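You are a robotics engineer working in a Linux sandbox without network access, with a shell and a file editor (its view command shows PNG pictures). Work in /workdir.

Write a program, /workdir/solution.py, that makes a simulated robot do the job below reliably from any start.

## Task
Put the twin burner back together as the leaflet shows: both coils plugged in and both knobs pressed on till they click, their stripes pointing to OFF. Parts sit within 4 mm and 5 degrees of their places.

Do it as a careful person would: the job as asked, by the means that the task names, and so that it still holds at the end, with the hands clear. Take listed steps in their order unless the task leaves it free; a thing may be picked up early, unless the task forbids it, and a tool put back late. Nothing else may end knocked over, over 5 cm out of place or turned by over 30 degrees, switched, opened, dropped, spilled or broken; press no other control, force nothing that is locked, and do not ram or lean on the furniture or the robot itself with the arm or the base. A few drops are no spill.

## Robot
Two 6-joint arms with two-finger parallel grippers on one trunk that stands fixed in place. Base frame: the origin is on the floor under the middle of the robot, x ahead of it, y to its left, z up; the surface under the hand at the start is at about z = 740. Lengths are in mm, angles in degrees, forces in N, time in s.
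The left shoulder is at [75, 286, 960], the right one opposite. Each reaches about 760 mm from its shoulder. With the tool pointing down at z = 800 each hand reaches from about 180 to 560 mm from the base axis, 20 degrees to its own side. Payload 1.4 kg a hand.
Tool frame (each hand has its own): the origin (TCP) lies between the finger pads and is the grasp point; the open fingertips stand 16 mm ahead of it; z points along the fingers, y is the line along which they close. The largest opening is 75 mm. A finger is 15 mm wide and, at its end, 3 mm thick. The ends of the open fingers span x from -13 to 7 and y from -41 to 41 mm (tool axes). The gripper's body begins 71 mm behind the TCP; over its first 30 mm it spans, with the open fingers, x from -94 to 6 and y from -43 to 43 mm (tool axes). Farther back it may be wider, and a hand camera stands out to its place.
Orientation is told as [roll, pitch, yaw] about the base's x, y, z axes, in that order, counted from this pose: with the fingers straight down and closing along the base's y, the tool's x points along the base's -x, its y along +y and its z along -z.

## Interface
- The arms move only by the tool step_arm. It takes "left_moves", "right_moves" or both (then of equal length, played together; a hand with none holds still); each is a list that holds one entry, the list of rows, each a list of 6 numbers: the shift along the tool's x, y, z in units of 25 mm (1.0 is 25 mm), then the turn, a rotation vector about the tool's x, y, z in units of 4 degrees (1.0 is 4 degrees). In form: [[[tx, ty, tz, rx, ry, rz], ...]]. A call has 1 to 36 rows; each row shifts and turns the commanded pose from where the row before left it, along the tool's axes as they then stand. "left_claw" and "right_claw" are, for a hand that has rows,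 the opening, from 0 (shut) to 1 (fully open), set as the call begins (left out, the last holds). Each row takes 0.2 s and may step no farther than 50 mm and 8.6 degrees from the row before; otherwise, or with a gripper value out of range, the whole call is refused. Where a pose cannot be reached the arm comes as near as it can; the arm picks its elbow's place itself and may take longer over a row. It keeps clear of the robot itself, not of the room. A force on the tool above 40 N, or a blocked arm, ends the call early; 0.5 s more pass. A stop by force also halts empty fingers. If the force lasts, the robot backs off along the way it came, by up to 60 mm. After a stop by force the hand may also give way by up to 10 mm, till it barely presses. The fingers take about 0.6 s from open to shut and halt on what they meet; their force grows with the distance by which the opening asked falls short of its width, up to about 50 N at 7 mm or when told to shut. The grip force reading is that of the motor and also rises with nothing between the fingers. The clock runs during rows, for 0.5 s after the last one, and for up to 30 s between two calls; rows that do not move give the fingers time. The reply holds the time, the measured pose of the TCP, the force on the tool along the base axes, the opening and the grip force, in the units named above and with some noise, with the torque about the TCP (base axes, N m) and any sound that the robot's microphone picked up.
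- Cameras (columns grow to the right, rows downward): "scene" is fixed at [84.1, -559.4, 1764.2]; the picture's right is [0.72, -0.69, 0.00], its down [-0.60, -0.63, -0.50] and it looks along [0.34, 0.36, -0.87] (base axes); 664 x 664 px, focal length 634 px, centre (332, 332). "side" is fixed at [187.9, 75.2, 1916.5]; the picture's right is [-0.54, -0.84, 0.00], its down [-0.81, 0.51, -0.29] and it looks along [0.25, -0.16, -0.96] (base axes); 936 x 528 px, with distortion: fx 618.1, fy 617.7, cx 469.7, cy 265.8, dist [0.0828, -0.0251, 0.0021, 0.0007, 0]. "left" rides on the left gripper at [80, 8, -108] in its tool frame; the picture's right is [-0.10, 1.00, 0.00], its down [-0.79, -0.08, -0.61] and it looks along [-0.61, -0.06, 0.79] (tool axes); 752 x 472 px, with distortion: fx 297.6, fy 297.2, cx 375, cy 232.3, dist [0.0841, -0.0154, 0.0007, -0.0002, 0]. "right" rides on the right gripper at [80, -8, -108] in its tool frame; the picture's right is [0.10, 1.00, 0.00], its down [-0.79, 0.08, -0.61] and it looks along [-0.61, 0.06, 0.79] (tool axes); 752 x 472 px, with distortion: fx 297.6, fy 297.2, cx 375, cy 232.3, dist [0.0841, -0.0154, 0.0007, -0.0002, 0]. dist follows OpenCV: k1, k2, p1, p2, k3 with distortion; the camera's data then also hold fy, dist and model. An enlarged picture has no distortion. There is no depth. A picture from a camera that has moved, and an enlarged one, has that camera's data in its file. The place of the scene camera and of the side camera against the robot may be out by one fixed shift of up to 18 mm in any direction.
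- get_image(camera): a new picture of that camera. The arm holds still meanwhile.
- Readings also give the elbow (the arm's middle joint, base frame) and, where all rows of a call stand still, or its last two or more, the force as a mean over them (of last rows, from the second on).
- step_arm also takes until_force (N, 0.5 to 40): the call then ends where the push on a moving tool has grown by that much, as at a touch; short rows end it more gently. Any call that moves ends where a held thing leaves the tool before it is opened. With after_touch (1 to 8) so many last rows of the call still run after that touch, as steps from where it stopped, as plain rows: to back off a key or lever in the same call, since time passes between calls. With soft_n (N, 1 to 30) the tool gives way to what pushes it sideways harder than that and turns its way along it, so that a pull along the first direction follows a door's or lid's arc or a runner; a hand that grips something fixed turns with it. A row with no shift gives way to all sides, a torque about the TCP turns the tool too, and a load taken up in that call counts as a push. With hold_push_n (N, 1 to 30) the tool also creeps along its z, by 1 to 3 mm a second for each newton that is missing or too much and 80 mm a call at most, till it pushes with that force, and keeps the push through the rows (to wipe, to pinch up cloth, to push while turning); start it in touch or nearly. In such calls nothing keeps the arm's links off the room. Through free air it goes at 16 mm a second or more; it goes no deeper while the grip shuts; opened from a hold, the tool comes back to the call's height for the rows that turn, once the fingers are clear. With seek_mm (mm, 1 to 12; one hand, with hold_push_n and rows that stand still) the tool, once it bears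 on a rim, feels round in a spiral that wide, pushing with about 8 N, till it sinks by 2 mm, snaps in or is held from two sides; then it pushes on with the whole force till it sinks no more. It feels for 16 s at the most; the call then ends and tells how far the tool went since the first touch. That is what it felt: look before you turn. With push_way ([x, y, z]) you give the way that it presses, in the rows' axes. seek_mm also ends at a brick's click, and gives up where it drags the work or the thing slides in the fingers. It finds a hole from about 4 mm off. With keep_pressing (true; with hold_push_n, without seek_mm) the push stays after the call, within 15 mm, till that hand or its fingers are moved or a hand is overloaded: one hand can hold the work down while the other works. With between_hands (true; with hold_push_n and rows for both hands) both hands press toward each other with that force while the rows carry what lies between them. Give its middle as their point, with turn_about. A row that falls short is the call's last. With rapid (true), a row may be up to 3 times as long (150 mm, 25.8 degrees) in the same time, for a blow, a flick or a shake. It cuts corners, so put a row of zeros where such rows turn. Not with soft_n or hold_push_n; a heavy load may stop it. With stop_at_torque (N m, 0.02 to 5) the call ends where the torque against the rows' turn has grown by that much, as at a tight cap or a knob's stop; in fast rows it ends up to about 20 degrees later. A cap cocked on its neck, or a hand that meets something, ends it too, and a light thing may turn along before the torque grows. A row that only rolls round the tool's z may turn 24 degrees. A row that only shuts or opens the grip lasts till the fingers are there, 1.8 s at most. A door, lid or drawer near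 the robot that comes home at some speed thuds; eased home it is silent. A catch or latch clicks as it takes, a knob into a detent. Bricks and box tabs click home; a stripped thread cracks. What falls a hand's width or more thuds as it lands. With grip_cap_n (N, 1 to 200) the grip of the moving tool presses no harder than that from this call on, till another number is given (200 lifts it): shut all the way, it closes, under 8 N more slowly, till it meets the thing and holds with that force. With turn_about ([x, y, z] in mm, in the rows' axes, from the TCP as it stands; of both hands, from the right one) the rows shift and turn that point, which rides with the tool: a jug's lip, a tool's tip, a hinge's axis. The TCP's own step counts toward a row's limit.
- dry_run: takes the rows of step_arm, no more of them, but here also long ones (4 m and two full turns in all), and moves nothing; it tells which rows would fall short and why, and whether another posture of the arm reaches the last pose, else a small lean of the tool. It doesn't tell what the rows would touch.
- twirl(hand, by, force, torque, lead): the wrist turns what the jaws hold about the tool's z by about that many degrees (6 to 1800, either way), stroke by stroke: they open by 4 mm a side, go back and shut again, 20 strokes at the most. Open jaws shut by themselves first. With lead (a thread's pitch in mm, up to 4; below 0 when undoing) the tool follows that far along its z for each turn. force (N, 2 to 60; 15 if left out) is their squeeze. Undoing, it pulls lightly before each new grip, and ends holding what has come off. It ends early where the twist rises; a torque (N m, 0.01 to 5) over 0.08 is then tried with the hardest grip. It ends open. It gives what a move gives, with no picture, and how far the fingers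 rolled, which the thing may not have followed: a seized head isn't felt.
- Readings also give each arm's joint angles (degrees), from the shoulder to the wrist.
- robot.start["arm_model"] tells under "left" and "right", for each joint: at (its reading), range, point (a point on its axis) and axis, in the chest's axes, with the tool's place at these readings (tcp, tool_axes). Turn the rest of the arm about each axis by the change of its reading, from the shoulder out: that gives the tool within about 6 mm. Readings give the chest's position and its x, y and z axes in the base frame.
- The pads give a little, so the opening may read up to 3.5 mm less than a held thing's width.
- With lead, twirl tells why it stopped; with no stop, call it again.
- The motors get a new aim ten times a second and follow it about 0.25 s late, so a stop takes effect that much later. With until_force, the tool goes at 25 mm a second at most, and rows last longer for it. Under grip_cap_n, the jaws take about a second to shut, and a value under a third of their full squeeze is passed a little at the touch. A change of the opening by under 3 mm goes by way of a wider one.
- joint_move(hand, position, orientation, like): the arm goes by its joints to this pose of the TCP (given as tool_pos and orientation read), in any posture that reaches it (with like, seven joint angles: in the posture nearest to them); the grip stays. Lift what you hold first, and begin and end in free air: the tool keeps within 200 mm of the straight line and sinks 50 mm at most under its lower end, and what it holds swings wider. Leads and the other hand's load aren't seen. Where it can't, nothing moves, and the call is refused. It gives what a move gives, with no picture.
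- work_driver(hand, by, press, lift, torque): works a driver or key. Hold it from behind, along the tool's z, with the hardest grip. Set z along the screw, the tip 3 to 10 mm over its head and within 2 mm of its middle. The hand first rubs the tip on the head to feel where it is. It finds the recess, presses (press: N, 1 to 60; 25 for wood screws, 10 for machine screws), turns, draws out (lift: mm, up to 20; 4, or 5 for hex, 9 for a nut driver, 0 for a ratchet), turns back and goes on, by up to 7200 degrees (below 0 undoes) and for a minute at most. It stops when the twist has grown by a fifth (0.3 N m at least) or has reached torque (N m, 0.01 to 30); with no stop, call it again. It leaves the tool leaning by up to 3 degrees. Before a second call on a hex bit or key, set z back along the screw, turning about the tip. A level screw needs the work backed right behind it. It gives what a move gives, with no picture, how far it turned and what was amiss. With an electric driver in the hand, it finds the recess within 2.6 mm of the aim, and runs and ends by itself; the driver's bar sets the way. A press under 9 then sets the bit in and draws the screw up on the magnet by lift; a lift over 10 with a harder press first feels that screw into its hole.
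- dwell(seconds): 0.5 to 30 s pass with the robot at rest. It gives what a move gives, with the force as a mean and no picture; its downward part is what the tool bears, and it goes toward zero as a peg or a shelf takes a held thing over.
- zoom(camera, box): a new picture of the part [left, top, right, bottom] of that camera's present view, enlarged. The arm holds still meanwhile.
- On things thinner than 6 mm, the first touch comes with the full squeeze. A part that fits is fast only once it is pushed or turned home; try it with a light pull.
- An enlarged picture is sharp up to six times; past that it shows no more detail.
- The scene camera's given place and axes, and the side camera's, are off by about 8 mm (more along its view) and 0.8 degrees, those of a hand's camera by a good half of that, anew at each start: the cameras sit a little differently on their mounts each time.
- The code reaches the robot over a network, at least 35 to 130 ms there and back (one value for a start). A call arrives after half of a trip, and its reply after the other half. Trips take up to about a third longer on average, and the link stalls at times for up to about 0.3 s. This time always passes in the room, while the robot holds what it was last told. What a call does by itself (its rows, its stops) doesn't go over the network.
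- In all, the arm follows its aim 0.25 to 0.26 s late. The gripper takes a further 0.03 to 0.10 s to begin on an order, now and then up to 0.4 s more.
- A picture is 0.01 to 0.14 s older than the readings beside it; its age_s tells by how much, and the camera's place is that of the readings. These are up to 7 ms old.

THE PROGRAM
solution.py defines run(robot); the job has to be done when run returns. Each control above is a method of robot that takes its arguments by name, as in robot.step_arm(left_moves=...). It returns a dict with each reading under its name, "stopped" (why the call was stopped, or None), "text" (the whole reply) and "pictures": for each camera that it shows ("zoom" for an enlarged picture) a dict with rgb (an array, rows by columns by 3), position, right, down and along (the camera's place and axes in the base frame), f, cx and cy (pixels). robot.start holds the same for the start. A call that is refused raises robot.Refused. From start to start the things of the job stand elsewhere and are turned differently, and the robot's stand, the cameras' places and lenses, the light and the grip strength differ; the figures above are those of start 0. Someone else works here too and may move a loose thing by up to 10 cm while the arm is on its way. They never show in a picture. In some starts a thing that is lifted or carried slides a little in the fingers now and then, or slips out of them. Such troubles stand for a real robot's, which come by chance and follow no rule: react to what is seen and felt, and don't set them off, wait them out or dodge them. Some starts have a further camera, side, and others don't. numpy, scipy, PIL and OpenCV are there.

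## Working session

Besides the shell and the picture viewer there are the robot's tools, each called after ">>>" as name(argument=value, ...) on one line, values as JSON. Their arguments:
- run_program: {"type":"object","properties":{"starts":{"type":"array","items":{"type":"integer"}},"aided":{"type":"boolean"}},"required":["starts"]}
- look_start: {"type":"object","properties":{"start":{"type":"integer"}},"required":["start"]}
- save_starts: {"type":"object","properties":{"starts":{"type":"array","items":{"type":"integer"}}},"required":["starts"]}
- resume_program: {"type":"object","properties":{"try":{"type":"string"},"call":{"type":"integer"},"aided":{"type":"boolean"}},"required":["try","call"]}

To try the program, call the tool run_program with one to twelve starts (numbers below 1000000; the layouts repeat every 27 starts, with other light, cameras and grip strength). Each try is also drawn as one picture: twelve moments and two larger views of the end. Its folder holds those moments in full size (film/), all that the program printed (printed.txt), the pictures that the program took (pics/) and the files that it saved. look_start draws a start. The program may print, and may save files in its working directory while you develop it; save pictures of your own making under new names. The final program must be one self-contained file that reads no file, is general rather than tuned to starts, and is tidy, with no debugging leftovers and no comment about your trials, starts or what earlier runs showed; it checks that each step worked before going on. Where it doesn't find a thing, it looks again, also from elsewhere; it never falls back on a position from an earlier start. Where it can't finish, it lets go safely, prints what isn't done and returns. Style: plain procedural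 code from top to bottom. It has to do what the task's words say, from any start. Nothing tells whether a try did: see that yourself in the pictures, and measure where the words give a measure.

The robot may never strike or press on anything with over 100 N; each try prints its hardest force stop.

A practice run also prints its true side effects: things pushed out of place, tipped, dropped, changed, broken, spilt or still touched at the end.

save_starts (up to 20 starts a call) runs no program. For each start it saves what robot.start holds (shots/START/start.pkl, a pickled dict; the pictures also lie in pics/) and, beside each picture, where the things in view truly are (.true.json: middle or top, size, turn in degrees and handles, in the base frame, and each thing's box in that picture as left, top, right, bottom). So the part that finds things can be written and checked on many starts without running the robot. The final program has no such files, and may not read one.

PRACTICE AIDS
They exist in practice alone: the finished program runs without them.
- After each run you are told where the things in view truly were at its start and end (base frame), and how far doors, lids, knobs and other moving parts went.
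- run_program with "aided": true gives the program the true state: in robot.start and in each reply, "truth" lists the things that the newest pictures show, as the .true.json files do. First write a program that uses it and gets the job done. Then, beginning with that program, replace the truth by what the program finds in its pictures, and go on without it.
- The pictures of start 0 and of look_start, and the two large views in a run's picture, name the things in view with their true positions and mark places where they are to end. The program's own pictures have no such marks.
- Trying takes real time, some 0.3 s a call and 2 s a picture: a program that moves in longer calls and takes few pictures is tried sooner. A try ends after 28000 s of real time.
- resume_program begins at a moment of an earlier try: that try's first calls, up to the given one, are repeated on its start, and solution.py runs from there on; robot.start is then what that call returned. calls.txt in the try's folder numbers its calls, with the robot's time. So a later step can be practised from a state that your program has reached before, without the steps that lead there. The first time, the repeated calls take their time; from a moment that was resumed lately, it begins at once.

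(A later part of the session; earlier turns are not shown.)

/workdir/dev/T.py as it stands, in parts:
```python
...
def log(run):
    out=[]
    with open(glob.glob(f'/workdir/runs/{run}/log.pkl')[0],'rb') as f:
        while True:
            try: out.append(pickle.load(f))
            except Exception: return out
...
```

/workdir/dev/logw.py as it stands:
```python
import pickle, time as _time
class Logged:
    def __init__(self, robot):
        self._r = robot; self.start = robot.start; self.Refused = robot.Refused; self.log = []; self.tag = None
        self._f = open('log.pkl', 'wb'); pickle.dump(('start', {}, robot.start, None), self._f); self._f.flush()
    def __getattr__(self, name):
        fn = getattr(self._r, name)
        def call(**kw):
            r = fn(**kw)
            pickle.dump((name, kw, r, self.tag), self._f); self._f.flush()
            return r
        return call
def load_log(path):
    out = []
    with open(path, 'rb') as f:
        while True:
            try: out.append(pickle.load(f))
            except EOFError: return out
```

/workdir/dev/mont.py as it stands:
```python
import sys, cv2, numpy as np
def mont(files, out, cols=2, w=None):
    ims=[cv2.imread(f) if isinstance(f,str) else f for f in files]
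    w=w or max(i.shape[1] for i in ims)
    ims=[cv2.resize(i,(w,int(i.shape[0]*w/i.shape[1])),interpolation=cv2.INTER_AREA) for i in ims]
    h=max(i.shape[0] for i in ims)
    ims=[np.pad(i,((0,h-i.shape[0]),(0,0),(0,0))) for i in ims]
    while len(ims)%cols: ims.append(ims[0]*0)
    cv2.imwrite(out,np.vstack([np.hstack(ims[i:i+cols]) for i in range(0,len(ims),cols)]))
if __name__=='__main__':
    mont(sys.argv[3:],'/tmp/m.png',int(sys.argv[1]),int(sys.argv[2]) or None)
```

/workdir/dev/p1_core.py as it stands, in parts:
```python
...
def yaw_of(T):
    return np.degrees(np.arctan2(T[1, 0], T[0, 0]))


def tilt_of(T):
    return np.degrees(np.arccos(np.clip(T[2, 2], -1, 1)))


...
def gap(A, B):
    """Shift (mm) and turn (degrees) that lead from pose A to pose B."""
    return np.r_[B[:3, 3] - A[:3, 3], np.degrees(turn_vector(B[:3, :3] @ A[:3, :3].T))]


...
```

```bash
cd /workdir; cat dev/p5_hand.py dev/p6_job.py dev/e5.py dev/d0_log.py dev/T.py dev/ed.py
```

```text
# ---------------------------------------------------------------- picking up and putting down

CLEAR = DECK + 36      # whatever travels keeps above this height
OPENING = dict(bowl=32, ring=36, coil=42, knob=34, skirt=52)
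GRIPPED = dict(bowl=(6, 20), ring=(11, 20), coil=(21, 30), knob=(7, 16), skirt=(27, 38))


def take_turn(cell, arm):
    """Moves the other arm out of this one's way."""
    for other in cell['arms']:
        if other is not arm and np.linalg.norm(tool_pose(other)[:2, 3] - parking(other)[:2, 3]) > 40:
            travel(other, posture(other, parking(other)), still=0)


def travel(arm, q, hangs=20.0, **options):
    """Goes to a posture over everything on the table; hangs tells how far the fingers or their load reach under the TCP."""
    now, goal, floor = tool_pose(arm), tool_pose(arm, q), CLEAR + hangs
    if now[2, 3] < floor - 5:
        checked(glide(arm, raised(arm, now, floor), step=20, still=0))
    if goal[2, 3] < floor - 5:
        checked(swing(arm, solve(arm, raised(arm, goal, floor), q)[0], floor, **dict(options, still=0)))
        return checked(glide(arm, goal, step=16, **options))
    return checked(swing(arm, q, floor, **options))


def raised(arm, T, height):
    """The pose lifted to a height, and drawn in as far as the arm's reach asks."""
    inward = -unit(np.r_[T[:2, 3] - arm['points'][0, :2], 0])
    poses = [shifted(T, UP * (height - T[2, 3]) + inward * by) for by in (0, 10, 20, 35, 50)]
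    return next((T for T in poses if posture(arm, T, 3) is not None), poses[-1])


def checked(reply):
    if reply['stopped']:
        raise Failure('a move was cut short: %s' % reply['stopped'])
    return reply


def grip_pose(yaw, lean, place, pad, lowest):
    """The tool with the point pad (mm along the fingertips' edge) over the place and no part of them under lowest."""
    R = pointing(yaw, lean)
    T = frame(R, np.array(place) - R @ [pad, 0, 16])
    return shifted(T, UP * max(0, lowest - apply(T, [[4, 0, 16], [-9, 0, 16]])[:, 2].min()))


def grips(arm, kind, pose, style):
    """Ways to hold a part, as tool poses in its frame, the best first."""
    ahead, options = wrap(bearing(arm, pose[:3, 3]) - yaw_of(pose)), []
    if kind in ('bowl', 'ring'):
        radius, height = dict(bowl=(71.0, 17.0), ring=(78.0, 3.0))[kind]
        for angle, hand, lean in itertools.product(range(0, 360, 15), (90, -90), (0, 12, 24)):
            place = spin(angle) @ [radius, 0, height]
            options.append((lean + 0.08 * abs(wrap(angle + hand - ahead)), grip_pose(angle + hand, lean, place, -2.5, height - lean / 12)))
    elif kind == 'coil':
        for yaw, lean in itertools.product((0, -10, 10, -20, 20, 60, -60, 50, -50, 120, -120, 180), range(16, 47, 3)):
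            options.append((lean + 0.3 * abs(yaw), grip_pose(yaw, lean, [0, 0, 5.5], -4.5, 2.2)))
    elif style == 'knob':
        for yaw, lean in itertools.product((0, 180), range(0, 31, 5)):
            options.append((lean + 0.05 * yaw, grip_pose(yaw, lean, [0, 0, 10.5], -2.5, 10.5)))
    else:
        for twist, lean in itertools.product((0, -15, 15, -30, 30, -60, 60, -90, 90), range(0, 58, 3)):
            options.append((lean + 0.1 * abs(twist), grip_pose(ahead + twist, lean, [0, 0, 2], -2.5 + lean / 9, 2)))
    return [T for _, T in sorted(options, key=lambda pair: pair[0])]


def keeps_clear(cell, T):
    """Whether the camera and the gripper's body stay off the burner and the table."""
    body = np.vstack([brick((8, -90), (-60, 60), (-58, -100)), brick((72, 102), (-24, 24), (-102, -135)), brick((8, 8), (-30, 30), (-30, -30))])
    P = apply(inverse(cell['base']) @ T, body)
    over = (P[:, 0] > BASE['near'] - 12) & (P[:, 0] < BASE['far'] + 12) & (np.abs(P[:, 1]) < BASE['end'] + 12)
    floor = np.where(over, np.where(np.abs(np.abs(P[:, 1]) - BASE['well_y']) < 90, 27, 6), BOARD - DECK + 4)
    return bool(np.all(P[:, 2] > floor))


def can_work_at(cell, arm, T, above=30):
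    return keeps_clear(cell, T) and posture(arm, T) is not None and posture(arm, shifted(T, above * UP), 2) is not None


def choose_grip(cell, arm, kind, pose, style, seats):
    """The best grip that serves both where the part lies and on one of the seats, with that seat."""
    for grip in grips(arm, kind, pose, style):
        T = pose @ grip
        crowded = kind in ('bowl', 'ring') and any(np.linalg.norm(T[:2, 3] - spot[:2]) < 55 for spot in cell['clutter'])
        if not crowded and can_work_at(cell, arm, T):
            seat = next((seat for seat in seats(grip) if can_work_at(cell, arm, seat @ grip, 45)), None)
            if seat is not None:
                return grip, seat
    return None


def pick(cell, arm, kind, pose, grip, style):
    """Closes in on a loose part, looking at it at each stage, and lifts it. Gives its pose in the tool's frame."""
    take_turn(cell, arm)
    spread = np.array(LYING[kind])
    for stage, above in enumerate((45, 14, 0)):
        goal = pose @ grip
        if stage == 0:
            travel(arm, posture(arm, raised(arm, goal, goal[2, 3] + above), 2), opening=OPENING[style])
        else:
            checked(glide(arm, shifted(goal, above * UP), step=8 if above else 4))
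        if above == 0:
            settle(arm, goal, (0, 0, 14), (0.7, 0.7, 1, 0.3, 0.3, 0.3), 1.1, 3)
        view = table_view(cell, look_closely(arm, surround(kind, pose, (14, 6, 6)[stage])))
        found = measure(view, kind, pose, spread * (1, 0.3, 0.2)[stage], span=(14, 0, 0)[stage])
        if not is_good(found, kind):
            raise Failure('the %s is not where it was seen' % kind)
        pose = found['pose']
    held = inverse(tool_pose(arm)) @ pose
    set_opening(arm, 0, 5)
    checked(glide(arm, shifted(tool_pose(arm), 14 * UP), step=5))
    if not GRIPPED[style][0] < arm['width'] < GRIPPED[style][1]:
        raise Failure('the fingers missed the %s' % kind)
    return held_pose(arm, kind, held, look_closely(arm, surround(kind, tool_pose(arm) @ held, 8)), VIVID, 2.5)


def held_pose(arm, kind, held, view, shade, doubt=1.0):
    """Measures anew how the part sits in the fingers."""
    spread = np.array([1.5, 1.5, 1.5, 2, 2, 0.01 if kind in ('bowl', 'ring') else 2]) * doubt
    found = measure(view, kind, view['tool'] @ held, spread, shade)
    return inverse(view['tool']) @ found['pose'] if is_good(found, kind) else held


def track_base(cell, views, spread=(2.5, 2.5, 1.5, 0.3, 0.3, 0.6)):
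    wells = [side for side in (1, -1) if ('bowl', side) not in cell['done']]
    stems = [side for side in (1, -1) if ('knob', side) not in cell['done']]
    found = fit(lambda eye: base_edges(eye, wells, stems), views, cell['base'], spread, (8, 5, 3, 2))
    if found['share'] > 0.4 and found['count'] > 20:
        cell['base'] = found['pose']
    return found


def hull_of(kind):
    return dict(bowl=[drum((45, 0), (78, 20), (78, 23))], ring=[], coil=[drum((70, 7), (70, 15))] + coil_solids(), knob=knob_solids())[kind]


def bring(cell, arm, kind, held, seat, stops):
    """Brings the held part to its seat (in the burner's frame) by way of these offsets, looking at each."""
    for stage, offset in enumerate(stops):
        goal = cell['base'] @ shifted(seat, offset) @ inverse(held)
        if stage == 0:
            travel(arm, posture(arm, goal, 2), hangs=goal[2, 3] - (goal @ held)[2, 3])
        else:
            checked(glide(arm, goal, step=6))
        view = look(arm)
        held = held_pose(arm, kind, held, view, ANY)
        track_base(cell, [without(view, view['tool'] @ held, hull_of(kind), 2)])
    return held


def let_go(arm, opening, rise=35):
    set_opening(arm, opening, 4)
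    checked(glide(arm, raised(arm, tool_pose(arm), tool_pose(arm)[2, 3] + rise), step=8, still=1))


# ---------------------------------------------------------------- the job

SEAT_HEIGHT = dict(bowl=-20.5, ring=0.0, coil=8.0, knob=1.0)


def seat_of(kind, side):
    """Where a part belongs, in the burner's frame."""
    x, y = (BASE['stem_x'], BASE['stem_y']) if kind == 'knob' else (0, BASE['well_y'])
    return frame(p=[x, side * y, SEAT_HEIGHT[kind]])


def seats_for(cell, arm, kind, side):
    seat = cell['base'] @ seat_of(kind, side)
    if kind in ('coil', 'knob'):
        return lambda grip: [seat]
    yaws = [arm['side'] * yaw for yaw in (-15, -40, 10, -65, 35, -90)]
    return lambda grip: [seat @ frame(spin(yaw - 180 - yaw_of(grip))) for yaw in yaws]


def fetch(cell, kind, side):
    """Finds a loose part and picks it up so that it can go to its seat. Gives the arm, the hold and the seat."""
    first = cell['arms'][side < 0]
    for pose in search(cell, first, kind):
        for arm in sorted(cell['arms'], key=lambda arm: distance(arm, pose[:3, 3])):
            choice = choose_grip(cell, arm, kind, pose, kind, seats_for(cell, arm, kind, side))
            if choice is not None:
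                return arm, pick(cell, arm, kind, pose, choice[0], kind), inverse(cell['base']) @ choice[1]
    raise Failure('no %s was found within reach' % kind)


def lay(cell, kind, side):
    arm, held, seat = fetch(cell, kind, side)
    drop = dict(bowl=5.0, ring=1.0)[kind]
    held = bring(cell, arm, kind, held, seat, [UP * (drop + dict(bowl=35, ring=30)[kind]), UP * (drop + 9)])
    goal = cell['base'] @ shifted(seat, UP * drop) @ inverse(held)
    settle(arm, shifted(goal, 7 * UP), held[:3, 3], (1, 1, 0.3, 1, 1, 0.1), 1.2, 2)
    checked(glide(arm, goal, step=3, free=False))
    look(arm)
    let_go(arm, arm['width'] + 12)
    cell['done'].add((kind, side))
    look(arm)
def run(robot):
    robot = Wrapped(robot)
    cell = dict(arms=[make_arm(robot, h) for h in HANDS], done=set(), clutter=[])
    calibrate(cell); keep(cell, 'cal')
    for kind in ('bowl', 'ring'):
        for side in (1, -1):
            try: lay(cell, kind, side)
            except Failure as e:
                print(kind, side, e); return
            keep(cell, kind + str(side))
    print('calls', _LOG['calls'])


# ---- dev logging
import pickle as _pk, time as _time
_LOG = dict(f=None, views=0, truth=None, t=0, calls=0)
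def note(tag, **d):
    if _LOG['f'] is None: _LOG['f'] = open('log.pkl', 'wb')
    _pk.dump((tag, dict(d, t=_LOG['t'], call=_LOG['calls'])), _LOG['f']); _LOG['f'].flush()
class Wrapped:
    def __init__(s, robot):
        s._r = robot; s.start = robot.start; s.Refused = robot.Refused; _LOG['truth'] = robot.start.get('truth')
        note('start', start={k: v for k, v in robot.start.items() if k != 'pictures'})
    def __getattr__(s, name):
        def call(**kw):
            r = getattr(s._r, name)(**kw); _LOG['calls'] += 1
            _LOG['t'] = r.get('t', _LOG['t']); _LOG['truth'] = r.get('truth') or _LOG['truth']
            note('call', name=name, kw=kw, reply={k: v for k, v in r.items() if k != 'pictures'})
            return r
        return call
_make_view, _fit, _play = make_view, fit, play
def make_view(arm, picture):
    v = _make_view(arm, picture); _LOG['views'] += 1; v['id'] = _LOG['views']
    note('view', view={k: x for k, x in v.items() if k not in ('rgb', 'free')}, png=cv2.imencode('.png', picture['rgb'])[1], width=arm['width'], hand=arm['hand'], truth=_LOG['truth'])
    return v
def fit(model, views, guess, spread, *a, **k):
    r = _fit(model, views, guess, spread, *a, **k); U = []
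    for v in views:
        if 'id' in v:
            E = model(apply(inverse(r['pose']), v['pose'][:3, 3])); u, n = edge_pixels(v, r['pose'], E); ok = is_free(v, u)
            U.append((v['id'], u.astype(np.float32), np.where(ok, np.abs(edge_candidates(v, u, n, E[:, 9], 3)[0]).min(1) < 1.05, 2).astype(np.int8)))
    import sys
    note('fit', by=sys._getframe(1).f_code.co_name, result=r, guess=guess, spread=spread, U=U)
    return r
def play(arm, path, *a, **k):
    q0 = arm['q']; r = _play(arm, path, *a, **k)
    import sys
    note('play', by=sys._getframe(1).f_code.co_name, hand=arm['hand'], q0=q0, want=path[-1], q=arm['q'], aim=arm['aim'], lead=arm['lead'].copy(), tool=tool_pose(arm), goal=tool_pose(arm, path[-1]))
    return r
def keep(cell, tag):
    note('state', name=tag, cell=dict(cell, arms=[{k: v for k, v in a.items() if k != 'robot'} for a in cell['arms']]))
def truth_of(name):
    return sorted([t for t in _LOG['truth'] if t['name'] == name], key=lambda t: -t['centre'][1])
np.set_printoptions(precision=2, suppress=True, linewidth=200)
import sys, glob, pickle, json, time
sys.path.insert(0,'/workdir/dev')
for _f in sorted(glob.glob('/workdir/dev/p[0-9]_*.py')): exec(compile(open(_f).read(),_f,'exec'))
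from logw import load_log
from mont import mont
np.set_printoptions(precision=2,suppress=True,linewidth=200)
def things(r, name):
    return sorted([t for t in r['truth'] if t['name'] == name], key=lambda t: -t['centre'][1])
def raw_view(p):
    return dict(make_lens(p), pose=camera_pose(p), rgb=cv2.GaussianBlur(p['rgb'].astype(np.float32),(0,0),.7), free=np.ones(p['rgb'].shape[:2],np.uint8))
def draw(view, items=(), scale=1, gamma=.6, crop=None):
    im=(255*(np.clip(view['rgb'][...,::-1],0,255)/255)**gamma).astype(np.uint8)
    im=cv2.resize(im,None,fx=scale,fy=scale,interpolation=cv2.INTER_CUBIC); U=[]
    for model,T in items:
        E=model(apply(inverse(T),view['pose'][:3,3])); u,n=edge_pixels(view,T,E); ok=is_free(view,u)
        o,s=edge_candidates(view,u,n,E[:,9],3); U.append(u[ok])
        for p,k,r in zip(u,ok,np.abs(o).min(1)):
            cv2.circle(im,tuple(int(x) for x in np.clip((p+.5)*scale-.5,-5e3,5e3)*16),18,((0,255,0) if r<1 else (0,0,255)) if k else (255,128,0),-1,cv2.LINE_AA,4)
    if crop and U and len(np.vstack(U)):
        U=np.vstack(U)*scale; c=(U.min(0)+U.max(0))/2; h=max(np.ptp(U,axis=0)/[1.4,1])*.5*crop+8
        M=np.array([[150/h,0,210-c[0]*150/h],[0,150/h,150-c[1]*150/h]]); im=cv2.warpAffine(im,M,(420,300),flags=cv2.INTER_AREA)
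    return im
def bundle(G,keys,model,D,reaches=(6,4,4,3,3,3),sig=2.):
    """D: list of dict(views,guess,spread,pose)"""
    G0=dict(G)
    for reach in reaches:
        A=np.eye(len(keys))/sig**2; b=-np.array([G[k]-G0[k] for k in keys])/sig**2
        for d in D:
            r=fit(model,d['views'],d['guess'],d['spread'],(reach,reach),start=d['pose']); d['pose']=T=r['pose']; d['share']=r['share']
            Jp=[];Jg=[];R=[];W=[]
            for v in d['views']:
                eye=apply(inverse(T),v['pose'][:3,3]); E=model(eye); u,n=edge_pixels(v,T,E)
                o,s=edge_candidates(v,u,n,E[:,9],reach); w=np.minimum(s/8,1)/(1+(o/max(.7,reach*.3))**2)**2; k=w.argmax(1); ar=np.arange(len(k))
                Jp.append(np.stack([np.sum(n*(project(v,apply(nudged(T,e,T[:3,3]),E[:,:3]))-u),1)/.01 for e in .01*np.eye(6)],1)); c=[]
                for kk in keys:
                    G[kk]+=.002; E2=model(eye); G[kk]-=.002
                    j=np.sum(n*(project(v,apply(T,E2[:,:3]))-u),1)/.002 if len(E2)==len(E) else np.zeros(len(E))
                    c.append(np.where(np.abs(j)<30,j,0))
                Jg.append(np.stack(c,1)); R.append(np.where(s[ar,k]>0,o[ar,k],0)); W.append(w[ar,k]*is_free(v,u)*.5)
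            Jp=np.vstack(Jp);Jg=np.vstack(Jg);R=np.concatenate(R);W=np.concatenate(W); pr=np.diag(1/np.array(d['spread'],float)**2)
            App=Jp.T@(Jp*W[:,None])+pr; Apg=Jp.T@(Jg*W[:,None]); bp=Jp.T@(W*R)-pr@gap(d['guess'],T); K=np.linalg.solve(App,Apg).T
            A+=Jg.T@(Jg*W[:,None])-K@Apg; b+=Jg.T@(W*R)-K@bp
        for k,e in zip(keys,np.linalg.solve(A,b)): G[k]+=e
    print('shares',np.array([d['share'] for d in D]))
    print(', '.join('%s=%.2f(%.2f)'%(k,G[k],s) for k,s in zip(keys,np.sqrt(np.diag(np.linalg.inv(A))))))
def log(run):
    out=[]
    with open(glob.glob(f'/workdir/runs/{run}/log.pkl')[0],'rb') as f:
        while True:
            try: out.append(pickle.load(f))
            except Exception: return out
def logged_view(d):
    rgb=cv2.imdecode(d['png'],cv2.IMREAD_COLOR)
    v=dict(d['view'],rgb=cv2.GaussianBlur(rgb.astype(np.float32),(0,0),.7),free=np.ones(rgb.shape[:2],np.uint8))
    return without(v,v['tool'],gripper_solids(d['width']))
def scatter(pts,xr,yr,title='',size=300,grid=.5):
    im=np.full((size,size,3),255,np.uint8); X=lambda x:int((x-xr[0])/(xr[1]-xr[0])*size); Y=lambda y:int(size-(y-yr[0])/(yr[1]-yr[0])*size)
    for g in np.arange(-40,40)*grid:
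        c=(0,0,0) if abs(g)<1e-9 else (215,215,215); cv2.line(im,(X(g),0),(X(g),size),c); cv2.line(im,(0,Y(g)),(size,Y(g)),c)
    for x,y,c in pts: cv2.circle(im,(X(x),Y(y)),2,dict(r=(0,0,255),b=(255,0,0),g=(0,160,0))[c],-1)
    cv2.putText(im,title,(3,14),0,.45,(0,0,0)); cv2.rectangle(im,(0,0),(size-1,size-1),(0,0,0)); return im
NAME=dict(coil='heating coil',knob='heat knob',ring='trim ring',bowl='drip bowl')
def true_poses(truth,kind,B=None):
    """true poses, carried into the frame in which the base stands at B"""
    G=np.eye(4)
    if B is not None:
        t=[t for t in truth if t['name']=='twin burner base'][0]; G=B@inverse(frame(spin(t['yaw']+90),[t['centre'][0],t['centre'][1],DECK])@frame(p=[1,0,0]))
    out=[]
    for t in truth:
        if t['name']==NAME[kind]:
            R=spin(t['yaw']+90*(kind in('coil','knob'))); out.append(G@frame(R,np.array(t['centre'])-R@[16*(kind=='coil'),0,dict(coil=7.5,knob=11,ring=4,bowl=11.5)[kind]]))
    return out
import sys
class F:
    def __init__(s,n):
        import glob; s.p=glob.glob(f'/workdir/dev/{n}*.py')[0]; s.s=open(s.p).read()
    def rep(s,a,b):
        assert s.s.count(a)==1,(s.s.count(a),a); s.s=s.s.replace(a,b); s.save(); return s
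    def cut(s,a,b,new=''):
        i=s.s.index(a); j=s.s.index(b,i+1) if b else len(s.s); s.s=s.s[:i]+new+s.s[j:]; s.save(); return s
    def fn(s,name,new):
        import re
        m=re.search(r'^def %s\(.*?(?=^\S|\Z)'%name,s.s,re.S|re.M); assert m,name
        s.s=s.s[:m.start()]+(new.strip('\n')+'\n\n\n' if new.strip() else '')+s.s[m.end():]; s.s=s.s.rstrip('\n')+'\n'; s.save(); return s
    def save(s): open(s.p,'w').write(s.s)
```

>>> run_program(starts=[0,4,9], aided=true)

```text
start 0: the program ran to its end; ended at 210 s after 128 calls; force stops 3, the hardest at 40 N; side effects: burner right is still touched; picture: runs/008_start0/film.png
truly, at the start (base frame, mm): twin burner base middle [357.0, -40.0, 775.0], turned -90.0 degrees; drip bowl middle [255.0, 327.0, 759.0], turned 157.0 degrees; trim ring middle [550.0, 320.0, 752.0], turned -114.0 degrees; drip bowl middle [266.0, -470.0, 759.0], turned -107.0 degrees; trim ring middle [577.0, -479.0, 750.0], turned 78.0 degrees; heating coil middle [596.0, 87.0, 755.0], turned -90.0 degrees; heat knob middle [556.0, -43.0, 759.0], turned -2.0 degrees; heating coil middle [596.0, -167.0, 755.0], turned -90.0 degrees; heat knob middle [645.0, -40.0, 759.0], turned -55.0 degrees; green cutting board middle [420.0, -405.0, 744.0], turned -89.0 degrees; red cutting board middle [420.0, 313.0, 744.0], turned -90.0 degrees; grater crank middle [506.0, -645.0, 752.0], turned 162.0 degrees; yellow cutting board middle [600.0, -40.0, 744.0], turned -90.0 degrees
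truly, at the end (base frame, mm): twin burner base middle [357.0, -40.0, 775.0], turned -90.0 degrees; drip bowl middle [359.0, 70.0, 796.0], turned 127.0 degrees; trim ring middle [238.0, 296.0, 752.0], turned -126.0 degrees; drip bowl middle [355.0, -141.0, 789.0], turned -47.0 degrees; trim ring middle [574.0, -478.0, 750.0], turned 78.0 degrees; heating coil middle [596.0, 87.0, 755.0], turned -90.0 degrees; heat knob middle [556.0, -43.0, 759.0], turned -2.0 degrees; heating coil middle [596.0, -167.0, 755.0], turned -90.0 degrees; heat knob middle [645.0, -40.0, 759.0], turned -55.0 degrees; green cutting board middle [420.0, -404.0, 744.0], turned -89.0 degrees; grater crank middle [506.0, -645.0, 752.0], turned 162.0 degrees; grater housing middle [620.0, -660.0, 816.0], turned -90.0 degrees; red cutting board middle [423.0, 317.0, 744.0], turned -91.0 degrees; cheddar cube middle [610.0, -905.0, 763.0], turned -82.0 degrees; small cheese slab middle [610.0, -905.0, 742.0], turned -90.0 degrees; drum rest middle [500.0, -940.0, 751.0], turned -90.0 degrees
ring -1 a move was cut short: stopped in row 4 (right hand): the force on the tool passed its limit at 40 N (the readings are from after the stop); the commanded pose is now the measured one

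start 4: the program ran to its end; ended at 241 s after 141 calls; force stops 0; side effects: none; picture: runs/008_start4/film.png
truly, at the start (base frame, mm): twin burner base middle [357.0, 60.0, 775.0], turned -90.0 degrees; drip bowl middle [272.0, 490.0, 759.0], turned 90.0 degrees; trim ring middle [528.0, 485.0, 752.0], turned -13.0 degrees; drip bowl middle [322.0, -316.0, 759.0], turned -95.0 degrees; trim ring middle [536.0, -381.0, 752.0], turned -30.0 degrees; heating coil middle [596.0, 187.0, 755.0], turned -90.0 degrees; heat knob middle [538.0, 58.0, 759.0], turned 145.0 degrees; heating coil middle [596.0, -67.0, 755.0], turned -90.0 degrees; heat knob middle [671.0, -205.0, 751.0], turned -77.0 degrees; green cutting board middle [416.0, -295.0, 744.0], turned -94.0 degrees; red cutting board middle [414.0, 413.0, 744.0], turned -90.0 degrees; yellow cutting board middle [600.0, 60.0, 744.0], turned -90.0 degrees
truly, at the end (base frame, mm): twin burner base middle [357.0, 60.0, 775.0], turned -90.0 degrees; drip bowl middle [355.0, 160.0, 789.0], turned 31.0 degrees; trim ring middle [528.0, 485.0, 752.0], turned -13.0 degrees; drip bowl middle [356.0, -41.0, 789.0], turned -84.0 degrees; trim ring middle [355.0, 159.0, 802.0], turned -12.0 degrees; heating coil middle [596.0, 187.0, 755.0], turned -90.0 degrees; heat knob middle [538.0, 58.0, 759.0], turned 145.0 degrees; heating coil middle [596.0, -67.0, 755.0], turned -90.0 degrees; heat knob middle [671.0, -205.0, 751.0], turned -77.0 degrees; green cutting board middle [416.0, -295.0, 744.0], turned -94.0 degrees; grater crank middle [506.0, -545.0, 752.0], turned 162.0 degrees; red cutting board middle [414.0, 413.0, 744.0], turned -90.0 degrees; yellow cutting board middle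 [600.0, 60.0, 744.0], turned -90.0 degrees; grater housing middle [620.0, -560.0, 816.0], turned -90.0 degrees
solution.py:855: RuntimeWarning: invalid value encountered in divide
  spots.append((np.percentile(bright[labels == k] / around[labels == k], 30), place))
ring -1 no ring was found within reach

start 9: the program ran to its end; ended at 156 s after 91 calls; force stops 0; side effects: burner left is still touched; picture: runs/008_start9/film.png
truly, at the start (base frame, mm): twin burner base middle [357.0, 10.0, 775.0], turned -90.0 degrees; drip bowl middle [300.0, 347.0, 759.0], turned -66.0 degrees; trim ring middle [543.0, 369.0, 752.0], turned -56.0 degrees; drip bowl middle [302.0, -396.0, 759.0], turned 68.0 degrees; trim ring middle [519.0, -429.0, 752.0], turned -175.0 degrees; heating coil middle [596.0, 137.0, 755.0], turned -90.0 degrees; heat knob middle [603.0, 22.0, 759.0], turned -153.0 degrees; heating coil middle [596.0, -117.0, 755.0], turned -90.0 degrees; heat knob middle [688.0, 7.0, 759.0], turned -93.0 degrees; red cutting board middle [427.0, 356.0, 744.0], turned -91.0 degrees; green cutting board middle [412.0, -351.0, 744.0], turned -97.0 degrees; yellow cutting board middle [600.0, 10.0, 744.0], turned -90.0 degrees
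truly, at the end (base frame, mm): twin burner base middle [357.0, 10.0, 775.0], turned -90.0 degrees; drip bowl middle [356.0, 111.0, 789.0], turned -96.0 degrees; trim ring middle [543.0, 369.0, 752.0], turned -56.0 degrees; drip bowl middle [357.0, -90.0, 789.0], turned 113.0 degrees; trim ring middle [519.0, -429.0, 752.0], turned -175.0 degrees; heating coil middle [596.0, 137.0, 755.0], turned -90.0 degrees; heat knob middle [603.0, 22.0, 759.0], turned -153.0 degrees; heating coil middle [596.0, -117.0, 755.0], turned -90.0 degrees; heat knob middle [688.0, 7.0, 759.0], turned -93.0 degrees; red cutting board middle [427.0, 356.0, 744.0], turned -91.0 degrees; green cutting board middle [412.0, -351.0, 744.0], turned -97.0 degrees; grater crank middle [506.0, -595.0, 752.0], turned 162.0 degrees; grater housing middle [620.0, -610.0, 816.0], turned -90.0 degrees; yellow cutting board middle [600.0, 10.0, 744.0], turned -90.0 degrees
solution.py:855: RuntimeWarning: invalid value encountered in divide
  spots.append((np.percentile(bright[labels == k] / around[labels == k], 30), place))
ring 1 the ring is not where it was seen
```

View /workdir/runs/008_start0/film.png

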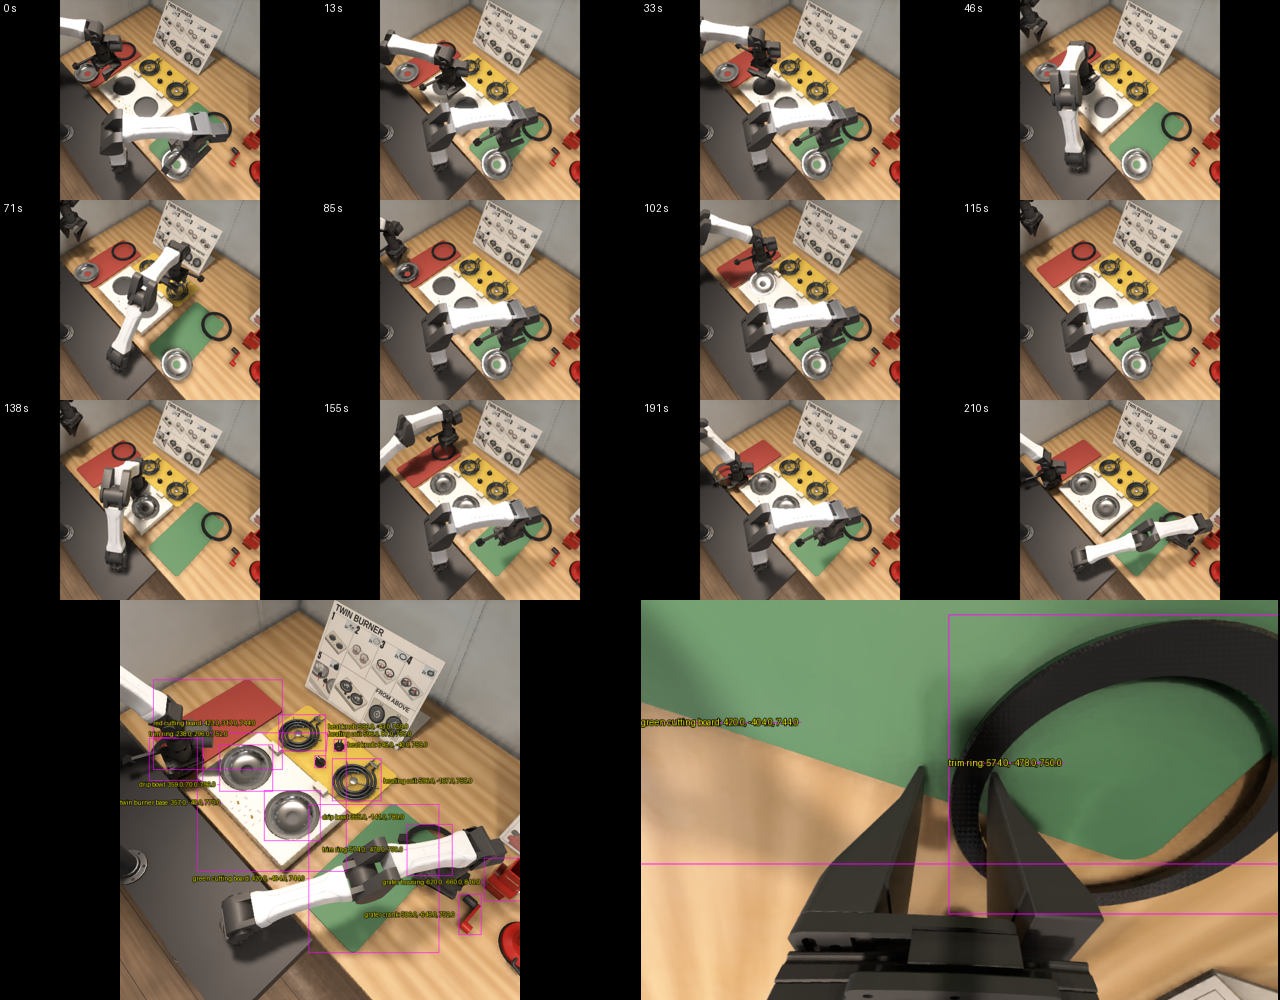

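```bash
cd /workdir; cat > dev/tl.py <<'E'
from T import *
run=sys.argv[1]; a=int(sys.argv[2]) if len(sys.argv)>2 else 0; b=int(sys.argv[3]) if len(sys.argv)>3 else 9999
for tag,d in log(run):
    if not a<=d['call']<=b: continue
    if tag=='play':
        print(d['call'],'%.0f'%d['t'],'play',d['by'],d['hand'][0],d['tool'][:3,3].round(1),'err',gap(d['goal'],d['tool']).round(1))
    elif tag=='call' and d['name']!='get_image' and d['name']!='zoom':
        r=d['reply']; h='left' if 'left_moves' in d['kw'] else 'right'
        ex={k:v for k,v in d['kw'].items() if 'moves' not in k}
        import re
        s=re.findall(r'(?im)^.*(?:sound|click|thud).*$',r['text'])
        if ex or r['stopped'] or s or 'F' in sys.argv: print(d['call'],'   ',ex,'w',r.get(h+'_width'),'F',r.get(h+'_mean force',r.get(h+'_ft_force')),(r['stopped'] or '')[:70],s)
    elif tag=='view': print(d['call'],'  view',d['view']['id'],d['hand'][0],'f%.0f'%d['view']['f'][0])
    elif tag=='fit' and d['by'] not in ('<listcomp>','discover_base','measure_mount'):
        r=d['result']; print(d['call'],'    fit',d['by'],'%.2f %d'%(r['share'],r['count']),r['pose'][:3,3].round(1),'yaw %.1f tilt %.1f'%(yaw_of(r['pose']),tilt_of(r['pose'])),'d',gap(d['guess'],r['pose']).round(1))
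    elif tag=='state': print(d['call'],'STATE',d['name'],d['cell']['base'][:3,3],yaw_of(d['cell']['base']))
    elif tag=='msg': print(d['call'],'MSG',d['text'])
E
dev/py dev/tl.py 008_start0 28 128
```

```text
28 78 play swing r [ 288.  -421.6  962. ] err [-2.  -1.6  2.  -0.5  0.2 -0.2]
28 STATE cal [351.26 -39.2  788.  ] -0.08738172648368796
29     {'left_claw': 0.0} w 0.0 F [0.48, 1.92, -4.3]  []
29 80 play swing l [275.  341.  982.9] err [ 0.3 -0.4 -0.2 -0.1 -0.2  0.1]
30   view 13 l f298
31   view 14 l f782
31     fit <genexpr> 0.88 105 [247.4 334.  741.8] yaw 0.0 tilt 2.1 d [ 1.4  0.1 -5.3  0.4  2.1 -0. ]
32     {'left_claw': 0.4266666666666667} w 31.6 F [1.0, -2.0, 3.7]  []
32 83 play swing l [221.5 397.8 843.6] err [-6.3 -3.9 -0.4 -0.9  1.9  0.3]
33     {'left_claw': 0.4266666666666667} w 31.6 F [0.73, -1.22, 4.05]  []
33 85 play glide l [227.6 402.  817.9] err [-0.2  0.3 -3.   0.1  0.1 -0.3]
34   view 15 l f495
34     fit <genexpr> 0.76 91 [245.  336.6 740.2] yaw 0.0 tilt 1.7 d [ 0.6 -0.4  0.2  0.7 -0.7 -0. ]
35 87 play glide l [226.9 404.1 787.4] err [ 1.9  0.2 -1.6  0.1 -0.2 -0.1]
36   view 16 l f461
36     fit <genexpr> 0.73 85 [245.7 336.8 740.6] yaw 0.0 tilt 2.0 d [ 0.7  0.2  0.3  0.5 -0.2 -0. ]
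37 89 play glide l [226.8 404.  774.1] err [ 1.3  0.3 -1.7  0.2 -0.4  0.2]
38 90 play settle l [227.1 404.1 776.1] err [ 1.5  0.5  0.4  0.2 -0.3 -0. ]
39 91 play settle l [226.7 404.7 776.8] err [ 1.1  0.8  0.6  0.4 -0.4 -0.2]
40 92 play settle l [225.7 403.3 775.2] err [-0.1 -0.6 -0.4 -0.1 -0.   0.7]
41   view 17 l f436
41     fit <genexpr> 0.84 90 [245.2 334.5 741.2] yaw 0.0 tilt 1.5 d [-0.5 -2.2  0.6 -0.4 -0.3  0. ]
42     {'left_claw': 0.0} w 15.0 F [-0.2, -0.04, 4.14]  []
43 96 play glide l [225.  399.1 790.6] err [-0.  -2.8  0.8 -0.8 -0.3  0.1]
44   view 18 l f434
44     fit <genexpr> 0.14 14 [244.3 330.4 757.9] yaw 0.2 tilt 2.0 d [-0.6  1.  -0.3 -1.   0.8  0. ]
45 97 play glide l [231.1 401.8 854.6] err [ 6.1  2.8 -1.7  0.7 -1.5  0. ]
46 100 play swing l [367.4 129.6 855.7] err [-1.5 -2.2 -0.6 -0.9  0.6 -0.7]
47 102 play glide l [365.2 133.8 843.7] err [-3.8  2.1  4.   0.6  0.8 -0.2]
48   view 19 l f298
48     fit <genexpr> 0.29 28 [347.1  63.4 811.6] yaw -30.3 tilt 0.8 d [ 0.1 -0.8  0.5 -0.8  0.1  0. ]
48     fit track_base 0.96 104 [348.2 -38.5 786.5] yaw -0.4 tilt 0.2 d [-3.   0.7 -1.5  0.2  0.  -0.3]
49 104 play glide l [364.6 138.1 817.2] err [-2.4  5.8  4.2  1.6  0.4  0.1]
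50   view 20 l f298
50     fit <genexpr> 0.25 26 [347.3  69.3 782.4] yaw -30.3 tilt 2.9 d [ 0.3  0.  -0.6  0.9  0.5  0. ]
50     fit track_base 0.96 105 [347.8 -39.5 787.7] yaw -0.4 tilt 0.1 d [-0.4 -1.1  1.1 -0.2 -0.1  0.1]
51 106 play settle l [364.4 137.6 816.9] err [-2.2  6.   5.   1.7  0.  -0. ]
52 107 play settle l [364.3 137.4 816.4] err [-2.2  5.8  4.6  1.7  0.  -0. ]
53 109 play glide l [364.4 137.1 815.7] err [-2.   5.8 11.   1.5  0.5  0.1]
54   view 21 l f298
55     {'left_claw': 0.33866666666666667} w 25.5 F [1.04, 1.62, 14.16] stopped in row 1 (left hand): the force on the tool passed its limit a []
56 112 play glide l [372.1 130.2 854.4] err [ 3.6 -2.2 12.4  0.1 -0.  -0.1]
57   view 22 l f298
57 STATE bowl1 [347.84 -39.52 787.66] -0.37018588224527227
58 115 play swing l [298.6 421.9 985.9] err [ 8.6  1.9 25.9  1.4 -1.7 -0. ]
59     {'right_claw': 0.0} w 0.2 F [5.37, -3.89, 2.19]  []
59 117 play swing r [ 267.4 -389.   980. ] err [ 3.1 -0.4 -0.7  0.2 -0.5  0.5]
60   view 23 r f298
61   view 24 r f708
61     fit <genexpr> 0.80 105 [ 259.2 -471.5  743. ] yaw 0.0 tilt 1.6 d [ 0.5 -1.4 -4.2  0.4  1.5 -0. ]
62     {'right_claw': 0.4266666666666667} w 32.2 F [0.6, 1.2, 3.0]  []
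62 120 play swing r [ 309.9 -419.1  840.9] err [ 1.4  0.7 -3.1  0.5  0.7  0.9]
63     {'right_claw': 0.4266666666666667} w 32.2 F [1.56, 0.7, 3.24]  []
63 121 play glide r [ 310.9 -420.3  815.3] err [ 2.3 -0.5 -4.8  0.3  0.4  0.1]
64   view 25 r f518
64     fit <genexpr> 0.94 103 [ 258.  -473.7  743.5] yaw -0.0 tilt 0.7 d [ 0.   0.3  0.1 -0.8 -0.9  0. ]
65 123 play glide r [ 308.8 -421.4  788.3] err [ 2.   0.1 -1.4  0.2  0.1  0.3]
66   view 26 r f478
66     fit <genexpr> 0.91 94 [ 258.2 -473.9  743.9] yaw -0.0 tilt 0.7 d [ 0.3 -0.3  0.3 -0.3 -0.3  0. ]
67 125 play glide r [ 307.  -421.1  775.9] err [ 0.2  0.5 -0.1  0.  -0.1 -0.4]
68   view 27 r f450
68     fit <genexpr> 0.88 84 [ 258.2 -473.7  743.9] yaw -0.0 tilt 0.9 d [ 0.   0.2  0.1 -0.3 -0.2  0. ]
69     {'right_claw': 0.0} w 15.3 F [1.51, 0.3, 5.73]  []
70 129 play glide r [ 307.6 -423.   788.4] err [ 1.  -1.6 -1.2 -0.4  0.2 -0.1]
71   view 28 r f446
71     fit <genexpr> 0.29 26 [ 258.6 -475.5  756.2] yaw -0.4 tilt 1.2 d [ 0.3  0.7 -0.7  0.4 -1.   0. ]
72 130 play glide r [ 312.  -426.1  855.4] err [ 4.4 -3.  -1.6 -0.5 -0.8 -0.2]
73 134 play swing r [324.1 -73.6 860.4] err [-2.7 -1.6  3.4  0.4  0.1  0.3]
74 135 play glide r [323.5 -75.3 839.4] err [-3.3 -3.2 -0.6 -0.   0.   0.3]
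75   view 29 r f298
75     fit <genexpr> 0.31 28 [ 343.3 -143.8  805.9] yaw 59.9 tilt 0.7 d [-0.9 -0.2 -0.4  0.7 -0.3 -0. ]
75     fit track_base 0.34 24 [347.3 -39.9 788.5] yaw -0.2 tilt 0.2 d [-0.5 -0.3  0.8  0.1 -0.1  0.2]
76 138 play glide r [326.4 -74.6 819.6] err [-0.5 -2.6  5.6 -0.5 -0.5 -0.1]
77   view 30 r f298
77     fit <genexpr> 0.30 27 [ 346.1 -143.6  786.8] yaw 59.5 tilt 0.4 d [-0.8 -0.2 -0.6  0.2  0.1  0. ]
77     fit track_base 0.37 38 [347.  -38.8 789.4] yaw -0.1 tilt 0.1 d [-0.8  0.7  1.8 -0.1 -0.1  0.3]
78 139 play settle r [326.8 -73.1 815.3] err [-0.1 -1.2  3.3 -0.3 -0.2 -0.2]
79 140 play settle r [327.3 -73.7 812.7] err [ 0.6 -1.7  0.7 -0.3 -0.2 -0.2]
80 142 play glide r [327.5 -72.4 808.4] err [ 0.7 -0.4  3.4 -0.2 -0.4  0.2]
81   view 31 r f298
82     {'right_claw': 0.3506666666666667} w 26.2 F [0.83, -1.87, 8.64]  []
83 145 play glide r [325.4 -75.7 840.6] err [-3.1  0.6 -2.9  0.4  0.9  0.1]
84   view 32 r f298
84 STATE bowl-1 [347.84 -39.52 787.66] -0.37018588224527227
85 149 play swing r [ 292.2 -425.5  958.1] err [ 2.2 -5.5 -1.9 -0.4  0.5 -0.1]
86     {'left_claw': 0.0} w 0.0 F [-12.27, -0.18, -5.42]  []
86 152 play swing l [441.4 329.9 964.2] err [-18.3  -6.1  -4.9  -0.7   4.9  -0.4]
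87   view 33 l f298
88   view 34 l f819
88     fit <genexpr> 0.71 91 [543.6 325.8 733.4] yaw 0.0 tilt 0.9 d [ 11.5  -0.9 -12.1   0.7   0.6   0. ]
89     {'left_claw': 0.48} w 36.2 F [-16.8, 1.7, -1.2]  []
89 154 play swing l [512.8 257.4 836.6] err [-8.7  7.7 -7.4  1.9  2.5 -0. ]
90     {'left_claw': 0.48} w 36.2 F [-5.17, 0.89, 2.13]  []
90 156 play glide l [523.5 253.  796. ] err [-7.9  4.3 -0.5  0.5  1.6  0.2]
91   view 35 l f481
91     fit <genexpr> 0.89 109 [547.3 323.2 733.9] yaw 0.0 tilt 0.4 d [ 1.2  1.  -1.4 -0.3 -0.4 -0. ]
92 159 play glide l [542.  250.4 762.3] err [-2.8  5.3 -4.1  0.4  1.1  0.1]
93   view 36 l f456
93     fit <genexpr> 0.58 57 [551.7 321.8 735.8] yaw 0.0 tilt 0.6 d [ 4.5 -1.3  1.9  0.1 -0.6 -0. ]
94 161 play glide l [539.4 248.9 754.6] err [-9.7  5.2  0.5  0.1  2.3  0.2]
95 162 play settle l [539.  248.7 754.5] err [-9.8  4.5  0.1  1.4  2.2 -0. ]
96 163 play settle l [548.4 242.8 754.7] err [-0.4 -1.4  0.3 -0.4 -0.2 -0.1]
97 164 play settle l [549.5 244.1 754.5] err [ 1.  -0.  -0.1  0.  -0.2 -0.4]
98   view 37 l f443
98     fit <genexpr> 0.79 57 [552.6 322.  735.5] yaw 0.0 tilt 0.7 d [ 0.9  0.2 -0.3  0.2  0.6  0. ]
99     {'left_claw': 0.0} w 16.1 F [7.06, 0.42, 4.4]  []
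100 168 play glide l [556.8 246.8 760.3] err [ 7.2 -0.8 -8.  -0.2 -1.6 -0. ]
101   view 38 l f442
101     fit <genexpr> 0.84 57 [560.8 324.6 741.6] yaw 0.0 tilt 1.4 d [ 0.3  0.1 -1.6 -1.1  0.  -0. ]
102 170 play glide l [540.5 245.4 832.5] err [  3.6  -3.5 -11.5   0.1   0.6  -0.2]
103 171 play swing l [557.7 223.3 872.2] err [233.3 236.4  28.2  -1.4  -7.4  14.1]
104 176 play glide l [245.9 271.2 791.4] err [-78.6 284.3 -47.3  10.6   4.6   1.5]
105   view 39 l f298
105     fit <genexpr> 0.94 61 [267.  348.7 784.3] yaw -13.3 tilt 11.4 d [ 0.3  0.  -0.1 -0.2 -0.1 -0. ]
105     fit track_base 0.00 0 [347.8 -39.5 787.7] yaw -0.4 tilt 0.1 d [0. 0. 0. 0. 0. 0.]
107 182 play glide l [203.6 193.3 793.7] err [-120.7  206.5  -23.9   13.7   -2.5   -6.3]
108   view 40 l f298
108     fit <genexpr> 0.62 39 [237.5 266.8 792.9] yaw -21.5 tilt 13.3 d [ 0.6 -0.4 -0.  -0.9 -1.  -0. ]
108     fit track_base 0.00 0 [347.9 -39.5 787.7] yaw -0.4 tilt 0.1 d [ 0.  0.  0. -0.  0. -0.]
109 184 play settle l [203.5 193.2 793.7] err [-31.  203.3 -20.2  14.   -3.2  15.2]
110 184 play settle l [203.5 193.2 793.7] err [-31.4 203.3 -20.2  14.   -3.2  15.2]
113 194 play glide l [217.8 216.7 759.7] err [-106.4  229.8  -48.9   15.9    1.2    6.3]
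114   view 41 l f298
115     {'left_claw': 0.37866666666666665} w 23.2 F [-2.72, -4.18, 21.19] stopped in row 1 (left hand): the force on the tool passed its limit a []
116 196 play glide l [183.5 204.1 799.4] err [-29.2 -17.4   6.9  -7.8   0.4  -6.1]
117   view 42 l f298
117 STATE ring1 [347.84 -39.52 787.66] -0.37018588224527227
118 197 play glide l [179.9 205.5 799.7] err [ -3.6   1.4 -44.3  -0.    0.9  -0.2]
119 198 play swing l [179.3 204.7 800.4] err [-110.7 -215.3 -159.6    7.7    5.   -34.9]
120     {'right_claw': 0.0} w 0.1 F [-11.94, 2.16, -5.05]  []
120 200 play swing r [ 472.4 -384.1  965.4] err [ 8.1  0.  -3.8  0.9  0.1 -0.4]
121   view 43 r f298
122   view 44 r f846
122     fit <genexpr> 0.68 98 [ 574.6 -481.1  734.9] yaw 0.1 tilt 3.4 d [ 11.7  -7.2 -10.6   2.3   2.5   0. ]
123 203 play glide l [178.5 205.2 800.6] err [ -0.8   0.5 -43.4   0.    0.2   0. ]
124 203 play swing l [178.4 205.2 800.6] err [-111.6 -214.8 -159.4    7.7    5.2  -34.9]
125     {'right_claw': 0.48} w 36.1 F [-9.6, 6.6, -0.9]  []
125 206 play swing r [ 494.2 -499.5  839.8] err [12.9 -8.1 -4.2 -0.4 -0.7 -0.5]
126     {'right_claw': 0.48} w 36.1 F [-5.83, 2.39, 1.68]  []
126 208 play glide r [ 499.1 -495.4  784.3] err [ -0.4   4.3 -17.3   1.    1.8   0.1]
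127   view 45 r f446
127     fit <genexpr> 0.82 99 [ 575.  -483.5  735.5] yaw 0.1 tilt 4.3 d [ 1.1 -0.1 -0.8  0.5  0.8  0. ]
128     {} w 36.1 F [3.01, -2.31, 5.69] stopped in row 4 (right hand): the force on the tool passed its limit  []
128 210 play glide r [ 488.4 -492.6  760.4] err [-11.9   9.6 -11.7   2.2   3.1  -0.4]
```

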